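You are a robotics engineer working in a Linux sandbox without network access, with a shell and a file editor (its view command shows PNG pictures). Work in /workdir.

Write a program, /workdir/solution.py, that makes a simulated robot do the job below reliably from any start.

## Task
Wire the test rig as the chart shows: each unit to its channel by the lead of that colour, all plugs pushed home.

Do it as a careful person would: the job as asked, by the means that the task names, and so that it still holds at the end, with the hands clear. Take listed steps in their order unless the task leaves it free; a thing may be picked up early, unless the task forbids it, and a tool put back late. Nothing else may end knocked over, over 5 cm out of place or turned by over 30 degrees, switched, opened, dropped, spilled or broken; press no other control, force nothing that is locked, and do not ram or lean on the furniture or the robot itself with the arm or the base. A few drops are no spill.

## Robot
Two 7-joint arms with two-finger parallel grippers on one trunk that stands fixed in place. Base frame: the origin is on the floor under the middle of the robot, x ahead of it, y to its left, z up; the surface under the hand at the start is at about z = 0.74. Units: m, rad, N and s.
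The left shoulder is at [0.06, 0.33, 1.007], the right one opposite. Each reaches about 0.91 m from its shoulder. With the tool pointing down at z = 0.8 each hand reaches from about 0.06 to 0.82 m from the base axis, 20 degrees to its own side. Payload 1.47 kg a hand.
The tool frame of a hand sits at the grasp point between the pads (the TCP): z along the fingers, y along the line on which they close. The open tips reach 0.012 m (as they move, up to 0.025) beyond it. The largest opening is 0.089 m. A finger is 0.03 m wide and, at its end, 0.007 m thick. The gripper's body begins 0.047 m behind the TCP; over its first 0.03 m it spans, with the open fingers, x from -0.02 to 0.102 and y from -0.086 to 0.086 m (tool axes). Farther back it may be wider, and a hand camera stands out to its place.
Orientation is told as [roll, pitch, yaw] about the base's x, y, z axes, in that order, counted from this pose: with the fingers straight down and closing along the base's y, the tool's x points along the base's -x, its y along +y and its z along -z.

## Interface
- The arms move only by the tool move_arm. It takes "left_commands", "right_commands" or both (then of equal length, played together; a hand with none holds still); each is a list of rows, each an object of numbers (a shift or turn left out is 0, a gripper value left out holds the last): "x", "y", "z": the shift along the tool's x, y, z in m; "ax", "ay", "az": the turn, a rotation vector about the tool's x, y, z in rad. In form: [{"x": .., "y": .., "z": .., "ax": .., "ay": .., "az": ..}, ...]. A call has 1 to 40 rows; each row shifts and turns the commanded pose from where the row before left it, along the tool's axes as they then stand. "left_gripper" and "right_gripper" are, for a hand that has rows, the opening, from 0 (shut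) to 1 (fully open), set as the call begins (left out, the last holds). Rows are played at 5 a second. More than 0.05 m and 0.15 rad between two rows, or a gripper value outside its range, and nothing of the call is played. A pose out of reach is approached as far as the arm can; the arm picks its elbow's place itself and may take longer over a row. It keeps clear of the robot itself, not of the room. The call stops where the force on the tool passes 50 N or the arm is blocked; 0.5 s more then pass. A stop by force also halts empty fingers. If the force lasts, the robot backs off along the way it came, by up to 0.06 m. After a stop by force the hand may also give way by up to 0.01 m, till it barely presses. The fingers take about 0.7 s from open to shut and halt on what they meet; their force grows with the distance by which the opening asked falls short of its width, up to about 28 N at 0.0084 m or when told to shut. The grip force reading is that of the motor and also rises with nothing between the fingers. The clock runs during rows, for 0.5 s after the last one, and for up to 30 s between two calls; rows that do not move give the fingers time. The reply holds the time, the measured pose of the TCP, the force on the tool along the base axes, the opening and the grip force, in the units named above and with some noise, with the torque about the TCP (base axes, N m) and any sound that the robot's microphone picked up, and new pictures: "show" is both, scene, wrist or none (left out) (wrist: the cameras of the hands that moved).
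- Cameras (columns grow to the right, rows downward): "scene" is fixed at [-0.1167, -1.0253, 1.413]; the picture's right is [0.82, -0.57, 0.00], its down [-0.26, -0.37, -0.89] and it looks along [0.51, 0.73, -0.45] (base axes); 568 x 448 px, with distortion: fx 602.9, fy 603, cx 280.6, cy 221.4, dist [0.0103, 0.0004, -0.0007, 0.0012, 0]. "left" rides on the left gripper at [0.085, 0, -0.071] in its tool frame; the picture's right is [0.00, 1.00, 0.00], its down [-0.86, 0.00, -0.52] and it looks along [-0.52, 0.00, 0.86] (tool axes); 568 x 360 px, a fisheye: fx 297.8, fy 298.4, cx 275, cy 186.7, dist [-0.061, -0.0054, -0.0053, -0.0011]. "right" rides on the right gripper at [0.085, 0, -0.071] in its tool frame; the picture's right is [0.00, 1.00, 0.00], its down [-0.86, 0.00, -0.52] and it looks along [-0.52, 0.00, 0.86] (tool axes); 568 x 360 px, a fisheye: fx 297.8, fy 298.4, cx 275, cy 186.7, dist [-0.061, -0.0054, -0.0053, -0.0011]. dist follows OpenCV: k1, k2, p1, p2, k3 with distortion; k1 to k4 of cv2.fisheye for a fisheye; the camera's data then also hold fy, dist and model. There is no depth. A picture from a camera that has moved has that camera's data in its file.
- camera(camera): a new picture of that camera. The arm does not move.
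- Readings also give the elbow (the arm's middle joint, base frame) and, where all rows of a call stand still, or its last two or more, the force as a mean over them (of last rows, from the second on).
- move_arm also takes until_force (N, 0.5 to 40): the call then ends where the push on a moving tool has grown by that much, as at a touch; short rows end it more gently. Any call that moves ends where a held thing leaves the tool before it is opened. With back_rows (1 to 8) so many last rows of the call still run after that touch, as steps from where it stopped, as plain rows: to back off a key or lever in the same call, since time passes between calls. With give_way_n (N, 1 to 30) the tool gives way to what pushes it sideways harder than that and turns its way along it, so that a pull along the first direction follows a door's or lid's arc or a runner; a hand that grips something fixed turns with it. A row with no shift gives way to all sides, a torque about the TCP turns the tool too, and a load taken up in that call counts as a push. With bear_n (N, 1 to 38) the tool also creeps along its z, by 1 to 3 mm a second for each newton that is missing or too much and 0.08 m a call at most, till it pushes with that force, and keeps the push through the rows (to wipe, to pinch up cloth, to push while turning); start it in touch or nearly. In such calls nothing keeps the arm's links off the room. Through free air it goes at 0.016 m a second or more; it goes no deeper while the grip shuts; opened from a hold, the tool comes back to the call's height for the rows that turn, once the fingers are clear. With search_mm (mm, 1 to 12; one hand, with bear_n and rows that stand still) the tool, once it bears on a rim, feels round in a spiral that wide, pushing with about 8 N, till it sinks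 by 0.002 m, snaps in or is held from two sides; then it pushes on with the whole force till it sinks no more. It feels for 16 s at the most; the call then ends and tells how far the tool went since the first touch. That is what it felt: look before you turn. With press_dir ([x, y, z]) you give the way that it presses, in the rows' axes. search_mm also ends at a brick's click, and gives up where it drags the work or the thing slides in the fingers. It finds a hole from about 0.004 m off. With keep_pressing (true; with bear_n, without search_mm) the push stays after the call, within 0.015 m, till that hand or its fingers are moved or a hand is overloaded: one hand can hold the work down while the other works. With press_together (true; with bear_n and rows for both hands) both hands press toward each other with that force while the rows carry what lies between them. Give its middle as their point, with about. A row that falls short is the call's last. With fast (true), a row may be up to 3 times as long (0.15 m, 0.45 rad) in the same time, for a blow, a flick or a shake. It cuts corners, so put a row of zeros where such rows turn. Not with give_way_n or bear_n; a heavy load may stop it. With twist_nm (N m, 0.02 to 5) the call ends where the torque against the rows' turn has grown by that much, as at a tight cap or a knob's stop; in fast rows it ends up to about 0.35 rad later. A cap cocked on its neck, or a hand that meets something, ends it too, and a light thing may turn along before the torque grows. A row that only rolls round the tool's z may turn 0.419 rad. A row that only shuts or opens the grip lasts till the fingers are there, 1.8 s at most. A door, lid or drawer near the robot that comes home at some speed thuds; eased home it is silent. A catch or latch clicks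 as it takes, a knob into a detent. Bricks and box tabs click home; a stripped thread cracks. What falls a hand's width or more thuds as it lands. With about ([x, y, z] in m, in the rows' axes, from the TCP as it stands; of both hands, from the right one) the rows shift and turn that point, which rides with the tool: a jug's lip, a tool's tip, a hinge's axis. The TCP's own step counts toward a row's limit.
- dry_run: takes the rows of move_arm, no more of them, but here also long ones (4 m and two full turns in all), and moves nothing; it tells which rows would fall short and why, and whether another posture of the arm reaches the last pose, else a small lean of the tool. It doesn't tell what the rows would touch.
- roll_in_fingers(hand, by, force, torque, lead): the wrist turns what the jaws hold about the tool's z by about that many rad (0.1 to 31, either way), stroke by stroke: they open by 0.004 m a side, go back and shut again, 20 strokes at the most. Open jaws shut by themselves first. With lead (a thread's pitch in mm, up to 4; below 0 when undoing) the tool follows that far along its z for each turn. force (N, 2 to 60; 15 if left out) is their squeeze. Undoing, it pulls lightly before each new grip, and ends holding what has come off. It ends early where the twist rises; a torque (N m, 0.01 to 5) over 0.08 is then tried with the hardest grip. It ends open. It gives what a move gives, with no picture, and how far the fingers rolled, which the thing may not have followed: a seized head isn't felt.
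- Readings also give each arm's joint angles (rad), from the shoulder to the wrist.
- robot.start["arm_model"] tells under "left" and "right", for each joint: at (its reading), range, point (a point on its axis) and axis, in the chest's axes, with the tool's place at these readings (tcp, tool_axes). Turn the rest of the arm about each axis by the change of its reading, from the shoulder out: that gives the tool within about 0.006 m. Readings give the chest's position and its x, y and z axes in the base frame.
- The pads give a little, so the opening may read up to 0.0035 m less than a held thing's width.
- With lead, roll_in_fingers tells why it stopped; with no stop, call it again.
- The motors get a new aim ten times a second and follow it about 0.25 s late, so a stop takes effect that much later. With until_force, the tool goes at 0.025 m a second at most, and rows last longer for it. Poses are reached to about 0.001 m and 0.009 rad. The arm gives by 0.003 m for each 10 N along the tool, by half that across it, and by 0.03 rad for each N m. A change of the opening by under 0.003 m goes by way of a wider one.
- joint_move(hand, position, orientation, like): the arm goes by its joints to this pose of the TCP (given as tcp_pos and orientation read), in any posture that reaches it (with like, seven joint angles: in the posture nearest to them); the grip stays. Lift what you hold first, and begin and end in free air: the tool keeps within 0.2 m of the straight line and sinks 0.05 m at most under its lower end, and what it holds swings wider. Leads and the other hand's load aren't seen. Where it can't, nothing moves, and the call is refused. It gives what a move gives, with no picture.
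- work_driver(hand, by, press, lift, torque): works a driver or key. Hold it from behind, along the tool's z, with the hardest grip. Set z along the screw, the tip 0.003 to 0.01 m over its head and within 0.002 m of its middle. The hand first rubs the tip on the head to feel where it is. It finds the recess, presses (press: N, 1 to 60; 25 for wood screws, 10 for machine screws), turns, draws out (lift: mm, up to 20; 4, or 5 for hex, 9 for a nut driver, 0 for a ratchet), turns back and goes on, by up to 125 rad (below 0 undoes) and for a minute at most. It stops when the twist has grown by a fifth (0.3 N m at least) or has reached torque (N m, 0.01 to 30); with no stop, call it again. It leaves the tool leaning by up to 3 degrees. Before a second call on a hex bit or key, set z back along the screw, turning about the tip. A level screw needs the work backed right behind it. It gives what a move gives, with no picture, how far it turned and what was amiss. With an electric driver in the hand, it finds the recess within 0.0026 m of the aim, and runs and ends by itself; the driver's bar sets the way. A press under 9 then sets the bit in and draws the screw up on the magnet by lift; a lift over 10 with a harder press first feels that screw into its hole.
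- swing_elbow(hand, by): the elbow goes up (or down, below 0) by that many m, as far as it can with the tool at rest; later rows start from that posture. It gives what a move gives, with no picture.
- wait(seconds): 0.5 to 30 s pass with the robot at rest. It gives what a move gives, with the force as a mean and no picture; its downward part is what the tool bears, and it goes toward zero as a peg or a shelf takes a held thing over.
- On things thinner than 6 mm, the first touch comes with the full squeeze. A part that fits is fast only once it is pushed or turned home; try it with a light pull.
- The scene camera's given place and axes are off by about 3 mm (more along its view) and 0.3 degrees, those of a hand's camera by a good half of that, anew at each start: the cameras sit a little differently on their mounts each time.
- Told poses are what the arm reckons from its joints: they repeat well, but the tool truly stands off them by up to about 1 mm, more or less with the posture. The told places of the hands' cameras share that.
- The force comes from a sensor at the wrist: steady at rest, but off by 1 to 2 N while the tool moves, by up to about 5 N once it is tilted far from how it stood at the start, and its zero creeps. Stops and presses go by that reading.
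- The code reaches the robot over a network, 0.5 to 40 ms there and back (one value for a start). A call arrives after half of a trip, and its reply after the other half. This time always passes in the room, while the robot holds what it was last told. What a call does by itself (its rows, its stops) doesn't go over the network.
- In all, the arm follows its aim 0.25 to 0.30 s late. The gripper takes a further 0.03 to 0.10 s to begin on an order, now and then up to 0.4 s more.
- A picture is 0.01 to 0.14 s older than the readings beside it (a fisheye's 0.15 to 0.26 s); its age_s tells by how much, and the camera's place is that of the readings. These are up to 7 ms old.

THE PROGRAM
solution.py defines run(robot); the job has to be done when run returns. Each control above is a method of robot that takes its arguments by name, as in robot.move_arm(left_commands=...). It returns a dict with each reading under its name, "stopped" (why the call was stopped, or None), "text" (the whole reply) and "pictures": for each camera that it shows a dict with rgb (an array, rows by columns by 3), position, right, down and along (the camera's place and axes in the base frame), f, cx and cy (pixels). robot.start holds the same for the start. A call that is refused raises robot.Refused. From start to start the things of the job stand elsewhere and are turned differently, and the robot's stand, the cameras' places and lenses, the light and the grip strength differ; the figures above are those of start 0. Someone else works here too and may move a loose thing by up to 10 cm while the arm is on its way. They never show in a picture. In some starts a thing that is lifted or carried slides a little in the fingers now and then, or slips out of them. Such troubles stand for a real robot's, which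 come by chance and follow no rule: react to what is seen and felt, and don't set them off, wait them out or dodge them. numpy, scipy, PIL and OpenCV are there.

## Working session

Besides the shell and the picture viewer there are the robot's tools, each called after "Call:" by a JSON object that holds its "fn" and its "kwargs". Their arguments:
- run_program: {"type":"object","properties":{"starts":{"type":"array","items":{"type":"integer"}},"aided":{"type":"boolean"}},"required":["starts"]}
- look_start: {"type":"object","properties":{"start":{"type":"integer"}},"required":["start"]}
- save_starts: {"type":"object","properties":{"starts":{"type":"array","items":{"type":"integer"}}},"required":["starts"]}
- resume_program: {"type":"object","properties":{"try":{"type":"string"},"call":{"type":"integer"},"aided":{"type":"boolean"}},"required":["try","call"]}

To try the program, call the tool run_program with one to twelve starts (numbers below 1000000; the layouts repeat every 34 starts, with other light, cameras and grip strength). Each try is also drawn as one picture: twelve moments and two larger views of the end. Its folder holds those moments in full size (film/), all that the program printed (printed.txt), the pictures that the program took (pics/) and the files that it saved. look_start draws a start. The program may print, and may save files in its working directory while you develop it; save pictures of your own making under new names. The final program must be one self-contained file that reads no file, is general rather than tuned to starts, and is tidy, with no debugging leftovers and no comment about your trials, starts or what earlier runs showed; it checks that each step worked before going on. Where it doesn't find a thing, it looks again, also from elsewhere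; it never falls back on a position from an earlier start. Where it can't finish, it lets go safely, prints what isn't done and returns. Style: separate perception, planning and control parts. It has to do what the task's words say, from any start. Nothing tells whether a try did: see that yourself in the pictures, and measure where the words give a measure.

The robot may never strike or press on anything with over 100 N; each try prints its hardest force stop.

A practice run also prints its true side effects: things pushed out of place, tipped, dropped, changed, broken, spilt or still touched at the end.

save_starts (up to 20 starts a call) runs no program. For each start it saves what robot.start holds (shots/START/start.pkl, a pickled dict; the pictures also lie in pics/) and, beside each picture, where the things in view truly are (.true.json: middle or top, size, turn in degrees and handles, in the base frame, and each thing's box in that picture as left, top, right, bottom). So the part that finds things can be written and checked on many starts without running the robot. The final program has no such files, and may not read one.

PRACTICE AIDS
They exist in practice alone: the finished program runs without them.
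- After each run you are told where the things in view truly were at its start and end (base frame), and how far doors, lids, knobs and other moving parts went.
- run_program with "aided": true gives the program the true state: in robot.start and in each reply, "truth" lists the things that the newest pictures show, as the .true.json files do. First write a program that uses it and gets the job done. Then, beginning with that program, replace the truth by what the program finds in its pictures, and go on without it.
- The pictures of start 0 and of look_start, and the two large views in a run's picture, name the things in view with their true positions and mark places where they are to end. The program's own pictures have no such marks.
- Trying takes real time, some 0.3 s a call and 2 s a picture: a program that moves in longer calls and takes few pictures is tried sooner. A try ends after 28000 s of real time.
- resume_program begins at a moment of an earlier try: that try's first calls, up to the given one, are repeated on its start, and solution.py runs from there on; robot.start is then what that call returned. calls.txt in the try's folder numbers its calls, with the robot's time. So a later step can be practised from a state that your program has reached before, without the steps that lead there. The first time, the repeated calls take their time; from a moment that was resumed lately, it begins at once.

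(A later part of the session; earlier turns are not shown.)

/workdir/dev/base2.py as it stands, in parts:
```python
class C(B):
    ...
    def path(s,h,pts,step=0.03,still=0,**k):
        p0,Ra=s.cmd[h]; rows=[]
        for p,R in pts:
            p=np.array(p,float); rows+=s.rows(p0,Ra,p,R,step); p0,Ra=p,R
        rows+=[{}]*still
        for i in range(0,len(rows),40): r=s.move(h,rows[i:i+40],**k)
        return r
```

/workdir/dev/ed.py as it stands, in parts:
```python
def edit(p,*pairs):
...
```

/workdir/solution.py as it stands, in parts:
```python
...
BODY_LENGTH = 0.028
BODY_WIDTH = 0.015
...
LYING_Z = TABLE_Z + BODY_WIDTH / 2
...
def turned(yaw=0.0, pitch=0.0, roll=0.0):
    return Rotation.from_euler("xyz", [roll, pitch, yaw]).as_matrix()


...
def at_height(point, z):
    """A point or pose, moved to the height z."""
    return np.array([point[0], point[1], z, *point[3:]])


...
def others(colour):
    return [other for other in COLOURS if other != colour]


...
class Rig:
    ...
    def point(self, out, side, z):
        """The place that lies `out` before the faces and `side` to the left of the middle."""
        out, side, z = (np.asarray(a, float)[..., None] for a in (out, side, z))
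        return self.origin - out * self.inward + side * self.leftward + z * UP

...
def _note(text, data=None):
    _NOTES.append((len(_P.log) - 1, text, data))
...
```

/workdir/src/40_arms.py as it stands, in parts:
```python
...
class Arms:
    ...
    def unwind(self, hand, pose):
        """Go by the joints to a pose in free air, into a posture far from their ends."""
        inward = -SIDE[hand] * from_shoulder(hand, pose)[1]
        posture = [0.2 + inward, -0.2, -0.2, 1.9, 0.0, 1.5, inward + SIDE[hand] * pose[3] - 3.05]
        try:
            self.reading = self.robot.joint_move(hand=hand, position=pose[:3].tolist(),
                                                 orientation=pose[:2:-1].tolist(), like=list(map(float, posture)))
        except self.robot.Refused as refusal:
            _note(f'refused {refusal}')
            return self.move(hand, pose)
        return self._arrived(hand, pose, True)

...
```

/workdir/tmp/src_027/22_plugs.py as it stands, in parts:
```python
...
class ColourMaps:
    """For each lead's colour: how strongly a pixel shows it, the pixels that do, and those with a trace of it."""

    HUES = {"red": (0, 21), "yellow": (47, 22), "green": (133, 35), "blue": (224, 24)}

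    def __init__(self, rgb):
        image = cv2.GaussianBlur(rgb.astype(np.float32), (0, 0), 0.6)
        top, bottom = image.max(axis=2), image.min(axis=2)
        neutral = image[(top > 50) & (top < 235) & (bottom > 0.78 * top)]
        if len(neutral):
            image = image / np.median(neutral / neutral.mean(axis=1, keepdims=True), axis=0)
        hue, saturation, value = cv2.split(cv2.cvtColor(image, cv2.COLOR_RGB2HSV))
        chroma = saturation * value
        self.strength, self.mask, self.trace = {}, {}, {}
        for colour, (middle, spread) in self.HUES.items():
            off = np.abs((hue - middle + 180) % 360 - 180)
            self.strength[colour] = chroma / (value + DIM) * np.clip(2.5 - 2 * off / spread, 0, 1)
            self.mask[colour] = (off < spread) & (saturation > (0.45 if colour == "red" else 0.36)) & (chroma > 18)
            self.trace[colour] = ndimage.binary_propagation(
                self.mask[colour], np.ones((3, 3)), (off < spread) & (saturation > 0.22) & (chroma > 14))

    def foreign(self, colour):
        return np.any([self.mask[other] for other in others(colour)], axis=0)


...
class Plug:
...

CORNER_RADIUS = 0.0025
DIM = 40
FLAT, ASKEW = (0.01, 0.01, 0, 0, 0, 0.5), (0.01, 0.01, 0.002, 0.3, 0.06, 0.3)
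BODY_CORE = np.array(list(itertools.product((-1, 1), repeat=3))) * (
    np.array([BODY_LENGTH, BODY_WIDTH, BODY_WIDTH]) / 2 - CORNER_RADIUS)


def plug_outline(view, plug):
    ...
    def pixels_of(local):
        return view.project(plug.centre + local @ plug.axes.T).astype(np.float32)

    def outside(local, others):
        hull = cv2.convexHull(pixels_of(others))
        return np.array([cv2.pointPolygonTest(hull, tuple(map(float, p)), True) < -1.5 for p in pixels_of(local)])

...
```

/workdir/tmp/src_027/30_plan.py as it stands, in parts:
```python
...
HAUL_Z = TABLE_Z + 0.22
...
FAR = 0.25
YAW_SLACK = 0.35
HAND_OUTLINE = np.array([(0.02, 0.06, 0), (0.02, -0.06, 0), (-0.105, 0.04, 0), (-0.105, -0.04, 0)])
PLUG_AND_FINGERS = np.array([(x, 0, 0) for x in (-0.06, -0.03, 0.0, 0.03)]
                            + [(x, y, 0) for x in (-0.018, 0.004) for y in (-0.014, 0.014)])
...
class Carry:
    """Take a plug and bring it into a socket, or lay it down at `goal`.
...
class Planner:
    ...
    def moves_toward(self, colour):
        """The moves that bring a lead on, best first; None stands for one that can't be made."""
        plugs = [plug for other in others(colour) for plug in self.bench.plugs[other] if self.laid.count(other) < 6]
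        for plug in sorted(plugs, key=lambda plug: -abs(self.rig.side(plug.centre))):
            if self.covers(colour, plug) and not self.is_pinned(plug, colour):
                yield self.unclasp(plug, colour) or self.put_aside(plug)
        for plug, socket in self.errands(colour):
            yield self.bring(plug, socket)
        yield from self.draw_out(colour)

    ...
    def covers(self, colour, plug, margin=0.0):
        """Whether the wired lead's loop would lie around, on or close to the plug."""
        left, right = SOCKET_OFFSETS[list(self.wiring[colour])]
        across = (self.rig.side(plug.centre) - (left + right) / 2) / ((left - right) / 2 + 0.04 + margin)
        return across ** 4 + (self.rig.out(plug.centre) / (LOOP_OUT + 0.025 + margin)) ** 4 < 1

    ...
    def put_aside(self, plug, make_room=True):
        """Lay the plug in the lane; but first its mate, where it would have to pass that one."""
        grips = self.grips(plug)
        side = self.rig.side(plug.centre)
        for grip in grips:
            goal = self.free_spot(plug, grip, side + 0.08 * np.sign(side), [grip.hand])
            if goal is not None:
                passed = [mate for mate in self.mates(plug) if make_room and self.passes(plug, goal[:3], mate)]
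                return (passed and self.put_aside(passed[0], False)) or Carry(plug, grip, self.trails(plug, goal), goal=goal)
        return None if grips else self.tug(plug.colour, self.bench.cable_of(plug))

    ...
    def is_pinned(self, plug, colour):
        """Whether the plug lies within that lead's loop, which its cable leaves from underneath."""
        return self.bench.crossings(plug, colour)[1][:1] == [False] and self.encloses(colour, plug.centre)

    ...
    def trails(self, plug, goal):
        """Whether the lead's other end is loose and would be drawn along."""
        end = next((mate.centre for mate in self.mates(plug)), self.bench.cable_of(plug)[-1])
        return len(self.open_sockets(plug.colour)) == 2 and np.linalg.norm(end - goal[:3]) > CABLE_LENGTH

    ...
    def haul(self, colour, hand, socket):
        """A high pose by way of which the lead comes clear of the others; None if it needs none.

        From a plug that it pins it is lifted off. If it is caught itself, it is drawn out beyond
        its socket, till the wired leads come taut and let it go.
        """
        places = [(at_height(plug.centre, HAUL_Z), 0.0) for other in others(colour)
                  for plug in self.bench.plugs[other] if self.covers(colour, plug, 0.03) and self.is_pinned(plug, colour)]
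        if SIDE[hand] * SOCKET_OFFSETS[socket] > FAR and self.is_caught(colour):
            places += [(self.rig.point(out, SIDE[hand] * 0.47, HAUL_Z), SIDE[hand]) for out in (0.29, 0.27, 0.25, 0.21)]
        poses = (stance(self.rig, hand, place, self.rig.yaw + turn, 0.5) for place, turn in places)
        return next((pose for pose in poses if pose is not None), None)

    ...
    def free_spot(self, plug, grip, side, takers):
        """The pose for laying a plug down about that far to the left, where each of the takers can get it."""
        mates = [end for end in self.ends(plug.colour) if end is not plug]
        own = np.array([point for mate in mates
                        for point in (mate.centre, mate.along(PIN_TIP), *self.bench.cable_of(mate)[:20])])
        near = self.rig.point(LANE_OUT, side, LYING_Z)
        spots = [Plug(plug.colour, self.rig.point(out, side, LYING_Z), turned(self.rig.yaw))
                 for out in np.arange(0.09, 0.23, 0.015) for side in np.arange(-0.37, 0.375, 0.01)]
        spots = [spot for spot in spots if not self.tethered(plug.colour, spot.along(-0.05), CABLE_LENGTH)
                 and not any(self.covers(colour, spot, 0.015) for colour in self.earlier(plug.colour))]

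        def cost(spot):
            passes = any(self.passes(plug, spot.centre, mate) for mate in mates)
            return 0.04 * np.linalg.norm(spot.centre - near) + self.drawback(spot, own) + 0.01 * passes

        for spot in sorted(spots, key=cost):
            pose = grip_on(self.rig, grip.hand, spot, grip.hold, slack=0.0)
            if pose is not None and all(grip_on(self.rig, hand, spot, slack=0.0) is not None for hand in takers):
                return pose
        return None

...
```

View /workdir/tmp/a.png

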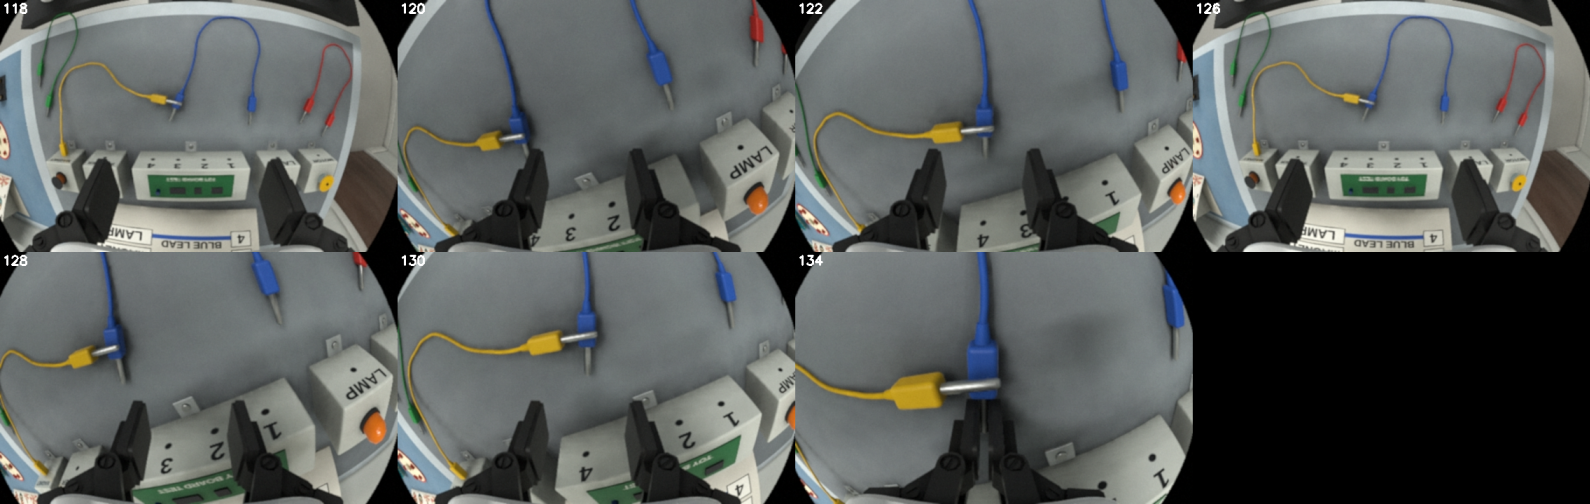

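```bash
cd /workdir; python3 - <<'E'
import sys; sys.path.insert(0,'dev')
from ed import edit
edit('30_plan.py','''                return (passed and self.put_aside(passed[0], False)) or Carry(plug, grip, self.trails(plug, goal), goal=goal)
''','''                first = self.put_aside(passed[0], make_room=False) if passed else None
                return first or Carry(plug, grip, self.trails(plug, goal), goal=goal)
''','''        places = [(at_height(plug.centre, HAUL_Z), 0.0) for other in others(colour)
                  for plug in self.bench.plugs[other] if self.covers(colour, plug, 0.03) and self.is_pinned(plug, colour)]
''','''        places = [(at_height(plug.centre, HAUL_Z), 0.0) for other in others(colour) for plug in self.bench.plugs[other]
                  if self.covers(colour, plug, 0.03) and self.is_pinned(plug, colour)]
''','''        spots = [Plug(plug.colour, self.rig.point(out, side, LYING_Z), turned(self.rig.yaw))
                 for out in np.arange(0.09, 0.23, 0.015) for side in np.arange(-0.37, 0.375, 0.01)]
''','''        spots = [Plug(plug.colour, self.rig.point(out, left, LYING_Z), turned(self.rig.yaw))
                 for out in np.arange(0.09, 0.23, 0.015) for left in np.arange(-0.37, 0.375, 0.01)]
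''','''        plugs = [plug for other in others(colour) for plug in self.bench.plugs[other] if self.laid.count(other) < 6]
''','''        plugs = [plug for other in others(colour) for plug in self.bench.plugs[other]
                 if self.laid.count(other) < MOST_LAYINGS]
''','''YAW_SLACK = 0.35
''','''YAW_SLACK = 0.35
MOST_LAYINGS = 6
''')
edit('40_arms.py','''        except self.robot.Refused as refusal:
            _note(f'refused {refusal}')
''','''        except self.robot.Refused:
            _note('refused')
''')
edit('22_plugs.py','''    def outside(local, others):
        hull = cv2.convexHull(pixels_of(others))
''','''    def outside(local, part):
        hull = cv2.convexHull(pixels_of(part))
''','''CORNER_RADIUS = 0.0025
DIM = 40
FLAT, ASKEW = (0.01, 0.01, 0, 0, 0, 0.5), (0.01, 0.01, 0.002, 0.3, 0.06, 0.3)
BODY_CORE = np.array(list(itertools.product((-1, 1), repeat=3))) * (
    np.array([BODY_LENGTH, BODY_WIDTH, BODY_WIDTH]) / 2 - CORNER_RADIUS)
''','''CORNER_RADIUS = 0.0025
BODY_CORE = np.array(list(itertools.product((-1, 1), repeat=3))) * (
    np.array([BODY_LENGTH, BODY_WIDTH, BODY_WIDTH]) / 2 - CORNER_RADIUS)

# The spreads for fitting a plug that lies flat on the bench, and one that may not.
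FLAT, ASKEW = (0.01, 0.01, 0, 0, 0, 0.5), (0.01, 0.01, 0.002, 0.3, 0.06, 0.3)
''','''"blue": (224, 24)}
''','''"blue": (224, 24)}
    DIM = 40
''','(value + DIM)','(value + self.DIM)')
E
sh dev/final.sh; awk 'length>120{print FILENAME":"NR": "length}' solution.py; grep -n "print(\|#" solution.py | grep -v "=====" | cut -c1-170; python3 -c "
import importlib.util,sys
s=importlib.util.spec_from_file_location('s','/workdir/solution.py');m=importlib.util.module_from_spec(s);sys.modules['s']=m;s.loader.exec_module(m);print('ok')"
python3 -c "
import random; random.seed(7); L=list(range(34)); random.shuffle(L); print([(34*random.randrange(200,29000)+l) for l in L]); print(L)"; cp solution.py tmp/final_030.py
```

```text
1542 solution.py
21:# The bench and the rig. Sockets are counted from the robot's left to its right.
29:# A plug's frame sits in the middle of its square body, with x toward the pin.
41:# The gripper. At GRIP_Z the nearly shut fingers end just above the bench.
51:# Geometry and camera model
181:# Perception: the rig
268:# Perception: the chart
368:# Perception: plugs and cables
425:# The spreads for fitting a plug that lies flat on the bench, and one that may not.
694:# Planning
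719:# Best first. Only with the first can a plug be pushed in; the others serve to lay it down elsewhere.
1055:# Control: the arms
1058:# The lengths of a row, and how far the arm falls short of its aim when it pushes across the tool.
1166:# Control: taking, laying down and plugging in
1174:# A held plug is told by its pin's tip: ahead of, beside and above the grasp point.
1341:# The job
1344:# Viewpoints as (out, side, z, pitch) at the rig; those of the survey are mirrored for the right hand, with a yaw.
1539:        print("All four leads are wired as the chart shows.")
1541:        print(f"Not done: {reason}. Leads not wired: {', '.join(job.left_undone()) or 'none, but a plug stands out'}.")
ok
[62023, 253108, 58699, 626970, 963224, 155166, 329431, 473770, 167505, 609210, 138006, 642868, 350480, 630991, 916059, 766621, 208175, 121597, 654766, 643200, 718596, 216120, 421697, 115346, 617043, 800159, 76755, 635588, 73204, 696423, 236265, 559869, 764839, 599202]
[7, 12, 15, 10, 4, 24, 5, 14, 21, 32, 0, 30, 8, 19, 31, 23, 27, 13, 28, 22, 6, 16, 29, 18, 11, 3, 17, 26, 2, 1, 33, 25, 9, 20]
```

Call:
{"fn": "run_program", "kwargs": {"starts": [62023,253108,58699,626970,963224,155166,329431,473770,167505,609210,138006,642868]}}

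```text
start 62023: the program ran to its end; ended at 498 s after 317 calls; force stops 0; side effects: none; picture: runs/030_start62023/film.png
truly, at the start (base frame, m): red lead middle [0.32, 0.285, 0.743]; red plug middle [0.43, 0.348, 0.747], turned -79.0 degrees; red plug middle [0.446, 0.269, 0.747], turned -79.0 degrees; blue lead middle [0.353, 0.163, 0.743]; blue plug middle [0.48, 0.163, 0.747], turned -108.0 degrees; blue plug middle [0.455, 0.087, 0.747], turned -108.0 degrees; yellow lead middle [0.348, -0.031, 0.743]; yellow plug middle [0.457, 0.035, 0.747], turned -77.0 degrees; yellow plug middle [0.475, -0.043, 0.747], turned -77.0 degrees; green lead middle [0.332, -0.173, 0.743]; green plug middle [0.458, -0.156, 0.747], turned -100.0 degrees; green plug middle [0.443, -0.234, 0.747], turned -100.0 degrees
truly, at the end (base frame, m): red lead middle [0.441, -0.017, 0.758]; red plug middle [0.552, 0.085, 0.78], turned -90.0 degrees; red plug middle [0.552, -0.12, 0.78], turned -90.0 degrees; blue lead middle [0.451, 0.113, 0.758]; blue plug middle [0.552, 0.24, 0.78], turned -90.0 degrees; blue plug middle [0.552, -0.015, 0.78], turned -90.0 degrees; yellow lead middle [0.453, -0.097, 0.757]; yellow plug middle [0.552, 0.035, 0.78], turned -90.0 degrees; yellow plug middle [0.552, -0.23, 0.78], turned -90.0 degrees; green lead middle [0.443, 0.243, 0.758]; green plug middle [0.552, 0.35, 0.78], turned -90.0 degrees; green plug middle [0.552, 0.135, 0.78], turned -90.0 degrees; pony middle [0.347, -0.524, 0.787], turned -90.0 degrees; pony middle [0.397, -0.524, 0.787], turned -90.0 degrees; pony middle [0.347, -0.59, 0.787], turned -90.0 degrees; pony middle [0.397, -0.59, 0.787], turned -90.0 degrees
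All four leads are wired as the chart shows.

start 253108: the program ran to its end; ended at 397 s after 266 calls; force stops 0; side effects: none; picture: runs/030_start253108/film.png
truly, at the start (base frame, m): red lead middle [0.378, 0.283, 0.743]; red plug middle [0.503, 0.307, 0.747], turned -98.0 degrees; red plug middle [0.492, 0.227, 0.747], turned -98.0 degrees; blue lead middle [0.382, 0.149, 0.743]; blue plug middle [0.508, 0.166, 0.747], turned -101.0 degrees; blue plug middle [0.494, 0.087, 0.747], turned -101.0 degrees; yellow lead middle [0.375, -0.084, 0.743]; yellow plug middle [0.492, -0.034, 0.747], turned -85.0 degrees; yellow plug middle [0.499, -0.114, 0.747], turned -85.0 degrees; green lead middle [0.299, -0.208, 0.741]; green plug middle [0.42, -0.172, 0.747], turned -92.0 degrees; green plug middle [0.417, -0.252, 0.747], turned -92.0 degrees
truly, at the end (base frame, m): red lead middle [0.491, -0.066, 0.758]; red plug middle [0.602, 0.035, 0.78], turned -90.0 degrees; red plug middle [0.602, -0.17, 0.78], turned -90.0 degrees; blue lead middle [0.501, 0.064, 0.758]; blue plug middle [0.602, 0.19, 0.78], turned -90.0 degrees; blue plug middle [0.602, -0.065, 0.78], turned -90.0 degrees; yellow lead middle [0.503, -0.147, 0.757]; yellow plug middle [0.602, -0.015, 0.78], turned -90.0 degrees; yellow plug middle [0.602, -0.28, 0.78], turned -90.0 degrees; green lead middle [0.493, 0.193, 0.758]; green plug middle [0.602, 0.3, 0.78], turned -90.0 degrees; green plug middle [0.602, 0.085, 0.78], turned -90.0 degrees; pony middle [0.397, -0.574, 0.787], turned -90.0 degrees; pony middle [0.447, -0.574, 0.787], turned -90.0 degrees; pony middle [0.397, -0.64, 0.787], turned -90.0 degrees; pony middle [0.447, -0.64, 0.787], turned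 -90.0 degrees
All four leads are wired as the chart shows.

start 58699: the program ran to its end; ended at 503 s after 327 calls; force stops 0; side effects: none; picture: runs/030_start58699/film.png
truly, at the start (base frame, m): red lead middle [0.233, 0.286, 0.742]; red plug middle [0.353, 0.327, 0.747], turned -90.0 degrees; red plug middle [0.354, 0.247, 0.747], turned -90.0 degrees; blue lead middle [0.324, 0.059, 0.743]; blue plug middle [0.391, 0.162, 0.747], turned -54.0 degrees; blue plug middle [0.448, 0.103, 0.747], turned -53.0 degrees; yellow lead middle [0.325, 0.014, 0.745]; yellow plug middle [0.458, 0.01, 0.748], turned -108.0 degrees; yellow plug middle [0.421, -0.06, 0.747], turned -106.0 degrees; green lead middle [0.299, -0.144, 0.743]; green plug middle [0.424, -0.119, 0.747], turned -97.0 degrees; green plug middle [0.414, -0.198, 0.747], turned -97.0 degrees; wiring chart middle [0.758, 0.077, 0.873], turned -91.0 degrees
truly, at the end (base frame, m): red lead middle [0.391, -0.017, 0.758]; red plug middle [0.502, 0.085, 0.78], turned -90.0 degrees; red plug middle [0.502, -0.12, 0.78], turned -90.0 degrees; blue lead middle [0.401, 0.113, 0.758]; blue plug middle [0.502, 0.24, 0.78], turned -90.0 degrees; blue plug middle [0.502, -0.015, 0.78], turned -90.0 degrees; yellow lead middle [0.403, -0.097, 0.757]; yellow plug middle [0.502, 0.035, 0.78], turned -90.0 degrees; yellow plug middle [0.502, -0.23, 0.78], turned -90.0 degrees; green lead middle [0.394, 0.252, 0.758]; green plug middle [0.502, 0.35, 0.78], turned -90.0 degrees; green plug middle [0.502, 0.135, 0.78], turned -90.0 degrees; pony middle [0.297, -0.524, 0.787], turned -90.0 degrees; pony middle [0.347, -0.524, 0.787], turned -90.0 degrees; pony middle [0.297, -0.59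, 0.787], turned -90.0 degrees; pony middle [0.347, -0.59, 0.787], turned -90.0 degrees
All four leads are wired as the chart shows.

start 626970: the program ran to its end; ended at 500 s after 313 calls; force stops 0; side effects: none; picture: runs/030_start626970/film.png
truly, at the start (base frame, m): red lead middle [0.3, 0.307, 0.743]; red plug middle [0.41, 0.371, 0.747], turned -78.0 degrees; red plug middle [0.426, 0.292, 0.747], turned -78.0 degrees; blue lead middle [0.313, 0.16, 0.743]; blue plug middle [0.438, 0.18, 0.747], turned -99.0 degrees; blue plug middle [0.425, 0.101, 0.747], turned -99.0 degrees; yellow lead middle [0.303, -0.01, 0.743]; yellow plug middle [0.421, 0.038, 0.747], turned -86.0 degrees; yellow plug middle [0.427, -0.042, 0.747], turned -86.0 degrees; green lead middle [0.249, -0.215, 0.743]; green plug middle [0.351, -0.138, 0.747], turned -71.0 degrees; green plug middle [0.376, -0.214, 0.747], turned -71.0 degrees; wiring chart middle [0.766, 0.002, 0.873], turned -92.0 degrees
truly, at the end (base frame, m): red lead middle [0.39, -0.016, 0.757]; red plug middle [0.502, 0.085, 0.78], turned -90.0 degrees; red plug middle [0.502, -0.12, 0.78], turned -90.0 degrees; blue lead middle [0.401, 0.113, 0.758]; blue plug middle [0.502, 0.24, 0.78], turned -90.0 degrees; blue plug middle [0.502, -0.015, 0.78], turned -90.0 degrees; yellow lead middle [0.403, -0.097, 0.757]; yellow plug middle [0.502, 0.035, 0.78], turned -90.0 degrees; yellow plug middle [0.502, -0.23, 0.78], turned -90.0 degrees; green lead middle [0.394, 0.251, 0.758]; green plug middle [0.502, 0.35, 0.78], turned -90.0 degrees; green plug middle [0.502, 0.135, 0.78], turned -90.0 degrees; pony middle [0.297, -0.524, 0.787], turned -90.0 degrees; pony middle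 [0.347, -0.524, 0.787], turned -90.0 degrees; pony middle [0.297, -0.59, 0.787], turned -90.0 degrees; pony middle [0.347, -0.59, 0.787], turned -90.0 degrees
All four leads are wired as the chart shows.

start 963224: the program ran to its end; ended at 479 s after 316 calls; force stops 0; side effects: none; picture: runs/030_start963224/film.png
truly, at the start (base frame, m): red lead middle [0.322, 0.236, 0.743]; red plug middle [0.427, 0.307, 0.747], turned -74.0 degrees; red plug middle [0.449, 0.23, 0.747], turned -74.0 degrees; blue lead middle [0.285, 0.064, 0.743]; blue plug middle [0.393, 0.132, 0.747], turned -76.0 degrees; blue plug middle [0.412, 0.054, 0.747], turned -76.0 degrees; yellow lead middle [0.297, -0.103, 0.743]; yellow plug middle [0.379, -0.005, 0.747], turned -58.0 degrees; yellow plug middle [0.421, -0.073, 0.747], turned -58.0 degrees; green lead middle [0.331, -0.3, 0.743]; green plug middle [0.407, -0.199, 0.747], turned -56.0 degrees; green plug middle [0.452, -0.265, 0.747], turned -56.0 degrees; wiring chart middle [0.749, 0.124, 0.873], turned -91.0 degrees
truly, at the end (base frame, m): red lead middle [0.391, -0.067, 0.758]; red plug middle [0.502, 0.035, 0.78], turned -90.0 degrees; red plug middle [0.502, -0.17, 0.78], turned -90.0 degrees; blue lead middle [0.401, 0.063, 0.758]; blue plug middle [0.502, 0.19, 0.78], turned -90.0 degrees; blue plug middle [0.502, -0.065, 0.78], turned -90.0 degrees; yellow lead middle [0.403, -0.147, 0.757]; yellow plug middle [0.502, -0.015, 0.78], turned -90.0 degrees; yellow plug middle [0.502, -0.28, 0.78], turned -90.0 degrees; green lead middle [0.393, 0.194, 0.758]; green plug middle [0.502, 0.3, 0.78], turned -90.0 degrees; green plug middle [0.502, 0.085, 0.78], turned -90.0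 degrees; pony middle [0.297, -0.574, 0.787], turned -90.0 degrees; pony middle [0.347, -0.574, 0.787], turned -90.0 degrees; pony middle [0.297, -0.64, 0.787], turned -90.0 degrees; pony middle [0.347, -0.64, 0.787], turned -90.0 degrees
All four leads are wired as the chart shows.

start 155166: the program ran to its end; ended at 514 s after 337 calls; force stops 0; side effects: none; picture: runs/030_start155166/film.png
truly, at the start (base frame, m): red lead middle [0.259, 0.242, 0.745]; red plug middle [0.325, 0.351, 0.747], turned -50.0 degrees; red plug middle [0.375, 0.29, 0.747], turned -49.0 degrees; blue lead middle [0.286, 0.17, 0.743]; blue plug middle [0.404, 0.215, 0.747], turned -85.0 degrees; blue plug middle [0.409, 0.135, 0.747], turned -87.0 degrees; yellow lead middle [0.263, 0.039, 0.743]; yellow plug middle [0.386, 0.069, 0.747], turned -94.0 degrees; yellow plug middle [0.38, -0.01, 0.747], turned -94.0 degrees; green lead middle [0.296, -0.152, 0.743]; green plug middle [0.419, -0.119, 0.747], turned -93.0 degrees; green plug middle [0.414, -0.199, 0.747], turned -93.0 degrees; wiring chart middle [0.73, 0.169, 0.873], turned -86.0 degrees; light switch rocker middle [0.885, 0.52, 1.193], turned to 7.0 degrees (shut -7.0, open 7.0)
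truly, at the end (base frame, m): red lead middle [0.391, 0.033, 0.758]; red plug middle [0.502, 0.135, 0.78], turned -90.0 degrees; red plug middle [0.502, -0.07, 0.78], turned -90.0 degrees; blue lead middle [0.401, 0.163, 0.758]; blue plug middle [0.502, 0.29, 0.78], turned -90.0 degrees; blue plug middle [0.502, 0.035, 0.78], turned -90.0 degrees; yellow lead middle [0.403, -0.047, 0.757]; yellow plug middle [0.502, 0.085, 0.78], turned -90.0 degrees; yellow plug middle [0.502, -0.18, 0.78], turned -90.0 degrees; green lead middle [0.394, 0.301, 0.758]; green plug middle [0.502, 0.4, 0.78], turned -90.0 degrees; green plug middle [0.502, 0.185, 0.78], turned -90.0 degrees; pony middle [0.297, -0.474, 0.787], turned -90.0 degrees; pony middle [0.347, -0.474, 0.787], turned -90.0 degrees; pony middle [0.297, -0.54, 0.787], turned -90.0 degrees; pony middle [0.347, -0.54, 0.787], turned -90.0 degrees
truly, parts that move: light switch rocker turns from -7 (shut) to 7 (open) degrees: 7 at the start, 7 to 7 on the way, 7 at the end
All four leads are wired as the chart shows.

start 329431: the program ran to its end; ended at 489 s after 321 calls; force stops 0; side effects: none; picture: runs/030_start329431/film.png
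truly, at the start (base frame, m): red lead middle [0.295, 0.179, 0.74]; red plug middle [0.414, 0.221, 0.747], turned -89.0 degrees; red plug middle [0.416, 0.141, 0.748], turned -88.0 degrees; blue lead middle [0.398, 0.137, 0.743]; blue plug middle [0.507, 0.203, 0.747], turned -77.0 degrees; blue plug middle [0.524, 0.125, 0.747], turned -79.0 degrees; yellow lead middle [0.362, 0.061, 0.744]; yellow plug middle [0.488, 0.051, 0.748], turned -113.0 degrees; yellow plug middle [0.457, -0.024, 0.747], turned -112.0 degrees; green lead middle [0.432, -0.199, 0.743]; green plug middle [0.558, -0.184, 0.747], turned -102.0 degrees; green plug middle [0.541, -0.263, 0.747], turned -102.0 degrees
truly, at the end (base frame, m): red lead middle [0.491, -0.018, 0.758]; red plug middle [0.602, 0.085, 0.78], turned -90.0 degrees; red plug middle [0.602, -0.12, 0.78], turned -90.0 degrees; blue lead middle [0.501, 0.115, 0.757]; blue plug middle [0.602, 0.24, 0.78], turned -90.0 degrees; blue plug middle [0.602, -0.015, 0.78], turned -90.0 degrees; yellow lead middle [0.503, -0.098, 0.756]; yellow plug middle [0.602, 0.035, 0.78], turned -90.0 degrees; yellow plug middle [0.602, -0.23, 0.78], turned -90.0 degrees; green lead middle [0.494, 0.251, 0.758]; green plug middle [0.602, 0.35, 0.78], turned -90.0 degrees; green plug middle [0.602, 0.135, 0.78], turned -90.0 degrees; pony middle [0.397, -0.524, 0.787], turned -90.0 degrees; pony middle [0.397, -0.59, 0.787], turned -90.0 degrees; pony middle [0.447, -0.524, 0.787], turned -90.0 degrees; pony middle [0.447, -0.59, 0.787], turned -90.0 degrees
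All four leads are wired as the chart shows.

start 473770: the program ran to its end; ended at 455 s after 298 calls; force stops 0; side effects: none; picture: runs/030_start473770/film.png
truly, at the start (base frame, m): red lead middle [0.264, 0.056, 0.745]; red plug middle [0.338, 0.161, 0.747], turned -55.0 degrees; red plug middle [0.384, 0.095, 0.748], turned -53.0 degrees; blue lead middle [0.286, 0.009, 0.743]; blue plug middle [0.412, 0.029, 0.747], turned -98.0 degrees; blue plug middle [0.398, -0.05, 0.747], turned -99.0 degrees; yellow lead middle [0.295, -0.129, 0.743]; yellow plug middle [0.416, -0.091, 0.747], turned -91.0 degrees; yellow plug middle [0.414, -0.171, 0.747], turned -91.0 degrees; green lead middle [0.265, -0.374, 0.743]; green plug middle [0.359, -0.289, 0.747], turned -66.0 degrees; green plug middle [0.391, -0.362, 0.747], turned -66.0 degrees; wiring chart middle [0.722, -0.01, 0.873], turned -94.0 degrees; pony middle [0.347, -0.674, 0.787], turned -90.0 degrees; pony middle [0.297, -0.674, 0.787], turned -90.0 degrees; pony middle [0.347, -0.74, 0.787], turned -90.0 degrees
truly, at the end (base frame, m): red lead middle [0.391, -0.166, 0.758]; red plug middle [0.502, -0.065, 0.78], turned -90.0 degrees; red plug middle [0.502, -0.27, 0.78], turned -90.0 degrees; blue lead middle [0.401, -0.036, 0.758]; blue plug middle [0.502, 0.09, 0.78], turned -90.0 degrees; blue plug middle [0.502, -0.165, 0.78], turned -90.0 degrees; yellow lead middle [0.403, -0.247, 0.757]; yellow plug middle [0.502, -0.115, 0.78], turned -90.0 degrees; yellow plug middle [0.502, -0.38, 0.78], turned -90.0 degrees; green lead middle [0.393, 0.093, 0.758]; green plug middle [0.502, 0.2, 0.78], turned -90.0 degrees; green plug middle [0.502, -0.015, 0.78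], turned -90.0 degrees; pony middle [0.297, -0.674, 0.787], turned -90.0 degrees; pony middle [0.347, -0.674, 0.787], turned -90.0 degrees; pony middle [0.297, -0.74, 0.787], turned -90.0 degrees; pony middle [0.347, -0.74, 0.787], turned -90.0 degrees
All four leads are wired as the chart shows.

start 167505: the program ran to its end; ended at 472 s after 298 calls; force stops 0; side effects: none; picture: runs/030_start167505/film.png
truly, at the start (base frame, m): red lead middle [0.305, 0.26, 0.741]; red plug middle [0.394, 0.35, 0.747], turned -63.0 degrees; red plug middle [0.43, 0.279, 0.747], turned -63.0 degrees; blue lead middle [0.39, 0.192, 0.743]; blue plug middle [0.522, 0.191, 0.747], turned -122.0 degrees; blue plug middle [0.48, 0.123, 0.747], turned -122.0 degrees; yellow lead middle [0.43, 0.011, 0.743]; yellow plug middle [0.547, 0.06, 0.747], turned -86.0 degrees; yellow plug middle [0.553, -0.02, 0.747], turned -86.0 degrees; green lead middle [0.412, -0.141, 0.743]; green plug middle [0.536, -0.116, 0.747], turned -97.0 degrees; green plug middle [0.526, -0.196, 0.747], turned -97.0 degrees
truly, at the end (base frame, m): red lead middle [0.491, 0.033, 0.758]; red plug middle [0.602, 0.135, 0.78], turned -90.0 degrees; red plug middle [0.602, -0.07, 0.78], turned -90.0 degrees; blue lead middle [0.502, 0.156, 0.758]; blue plug middle [0.602, 0.29, 0.78], turned -90.0 degrees; blue plug middle [0.602, 0.035, 0.78], turned -90.0 degrees; yellow lead middle [0.503, -0.047, 0.757]; yellow plug middle [0.602, 0.085, 0.78], turned -90.0 degrees; yellow plug middle [0.602, -0.18, 0.78], turned -90.0 degrees; green lead middle [0.494, 0.3, 0.758]; green plug middle [0.602, 0.4, 0.78], turned -90.0 degrees; green plug middle [0.602, 0.185, 0.78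], turned -90.0 degrees; pony middle [0.397, -0.474, 0.787], turned -90.0 degrees; pony middle [0.397, -0.54, 0.787], turned -90.0 degrees; pony middle [0.447, -0.474, 0.787], turned -90.0 degrees; pony middle [0.447, -0.54, 0.787], turned -90.0 degrees
All four leads are wired as the chart shows.

start 609210: the program ran to its end; ended at 479 s after 313 calls; force stops 0; side effects: none; picture: runs/030_start609210/film.png
truly, at the start (base frame, m): red lead middle [0.296, 0.255, 0.744]; red plug middle [0.388, 0.345, 0.747], turned -65.0 degrees; red plug middle [0.419, 0.272, 0.748], turned -62.0 degrees; blue lead middle [0.337, 0.154, 0.744]; blue plug middle [0.45, 0.208, 0.747], turned -82.0 degrees; blue plug middle [0.462, 0.129, 0.747], turned -84.0 degrees; yellow lead middle [0.331, -0.012, 0.743]; yellow plug middle [0.436, 0.06, 0.747], turned -74.0 degrees; yellow plug middle [0.458, -0.017, 0.747], turned -74.0 degrees; green lead middle [0.295, -0.136, 0.743]; green plug middle [0.418, -0.105, 0.747], turned -95.0 degrees; green plug middle [0.412, -0.185, 0.747], turned -95.0 degrees
truly, at the end (base frame, m): red lead middle [0.454, 0.001, 0.759]; red plug middle [0.552, 0.085, 0.78], turned -24.0 degrees; red plug middle [0.552, -0.12, 0.78], turned -90.0 degrees; blue lead middle [0.454, 0.106, 0.758]; blue plug middle [0.552, 0.24, 0.78], turned -90.0 degrees; blue plug middle [0.552, -0.015, 0.78], turned -90.0 degrees; yellow lead middle [0.453, -0.097, 0.757]; yellow plug middle [0.552, 0.035, 0.78], turned -90.0 degrees; yellow plug middle [0.552, -0.23, 0.78], turned -90.0 degrees; green lead middle [0.444, 0.25, 0.758]; green plug middle [0.552, 0.35, 0.78], turned -90.0 degrees; green plug middle [0.552,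 0.135, 0.78], turned -90.0 degrees; pony middle [0.347, -0.524, 0.787], turned -90.0 degrees; pony middle [0.397, -0.524, 0.787], turned -90.0 degrees; pony middle [0.347, -0.59, 0.787], turned -90.0 degrees; pony middle [0.397, -0.59, 0.787], turned -90.0 degrees
All four leads are wired as the chart shows.

start 138006: the program ran to its end; ended at 474 s after 312 calls; force stops 0; side effects: none; picture: runs/030_start138006/film.png
truly, at the start (base frame, m): red lead middle [0.369, 0.139, 0.743]; red plug middle [0.485, 0.191, 0.747], turned -84.0 degrees; red plug middle [0.493, 0.111, 0.747], turned -84.0 degrees; blue lead middle [0.411, -0.055, 0.743]; blue plug middle [0.506, 0.029, 0.747], turned -64.0 degrees; blue plug middle [0.538, -0.044, 0.747], turned -69.0 degrees; yellow lead middle [0.417, -0.155, 0.744]; yellow plug middle [0.546, -0.147, 0.747], turned -101.0 degrees; yellow plug middle [0.524, -0.201, 0.747], turned -95.0 degrees; green lead middle [0.342, -0.368, 0.743]; green plug middle [0.444, -0.293, 0.747], turned -72.0 degrees; green plug middle [0.469, -0.369, 0.747], turned -72.0 degrees; pony middle [0.447, -0.674, 0.787], turned -90.0 degrees; pony middle [0.397, -0.674, 0.787], turned -90.0 degrees; wiring chart middle [0.848, -0.038, 0.873], turned -91.0 degrees
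truly, at the end (base frame, m): red lead middle [0.491, -0.167, 0.758]; red plug middle [0.602, -0.065, 0.78], turned -90.0 degrees; red plug middle [0.602, -0.27, 0.78], turned -90.0 degrees; blue lead middle [0.501, -0.036, 0.758]; blue plug middle [0.602, 0.09, 0.78], turned -90.0 degrees; blue plug middle [0.602, -0.165, 0.78], turned -90.0 degrees; yellow lead middle [0.503, -0.247, 0.757]; yellow plug middle [0.602, -0.115, 0.78], turned -90.0 degrees; yellow plug middle [0.602, -0.38, 0.78], turned -90.0 degrees; green lead middle [0.493, 0.093, 0.758]; green plug middle [0.602, 0.2, 0.78], turned -90.0 degrees; green plug middle [0.602, -0.015, 0.78], turned -90.0 degrees; pony middle [0.397, -0.674, 0.787], turned -90.0 degrees; pony middle [0.447, -0.674, 0.787], turned -90.0 degrees; pony middle [0.397, -0.74, 0.787], turned -90.0 degrees; pony middle [0.447, -0.74, 0.787], turned -90.0 degrees
All four leads are wired as the chart shows.

start 642868: the program ran to its end; ended at 452 s after 297 calls; force stops 0; side effects: none; picture: runs/030_start642868/film.png
truly, at the start (base frame, m): red lead middle [0.333, 0.183, 0.743]; red plug middle [0.452, 0.227, 0.747], turned -88.0 degrees; red plug middle [0.455, 0.148, 0.747], turned -88.0 degrees; blue lead middle [0.353, -0.001, 0.743]; blue plug middle [0.479, 0.009, 0.747], turned -104.0 degrees; blue plug middle [0.46, -0.069, 0.747], turned -104.0 degrees; yellow lead middle [0.369, -0.208, 0.743]; yellow plug middle [0.486, -0.159, 0.747], turned -86.0 degrees; yellow plug middle [0.493, -0.238, 0.747], turned -85.0 degrees; green lead middle [0.342, -0.28, 0.744]; green plug middle [0.47, -0.297, 0.748], turned -112.0 degrees; green plug middle [0.434, -0.36, 0.747], turned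 -115.0 degrees; pony middle [0.397, -0.674, 0.787], turned -90.0 degrees
truly, at the end (base frame, m): red lead middle [0.441, -0.167, 0.758]; red plug middle [0.552, -0.065, 0.78], turned -90.0 degrees; red plug middle [0.552, -0.27, 0.78], turned -90.0 degrees; blue lead middle [0.451, -0.036, 0.758]; blue plug middle [0.552, 0.09, 0.78], turned -90.0 degrees; blue plug middle [0.552, -0.165, 0.78], turned -90.0 degrees; yellow lead middle [0.453, -0.247, 0.757]; yellow plug middle [0.552, -0.115, 0.78], turned -90.0 degrees; yellow plug middle [0.552, -0.38, 0.78], turned -90.0 degrees; green lead middle [0.443, 0.093, 0.758]; green plug middle [0.552, 0.2, 0.78], turned -90.0 degrees; green plug middle [0.552, -0.015, 0.78], turned -90.0 degrees; pony middle [0.347, -0.674, 0.787], turned -90.0 degrees; pony middle [0.397, -0.674, 0.787], turned -90.0 degrees; pony middle [0.347, -0.74, 0.787], turned -90.0 degrees; pony middle [0.397, -0.74, 0.787], turned -90.0 degrees
All four leads are wired as the chart shows.
```

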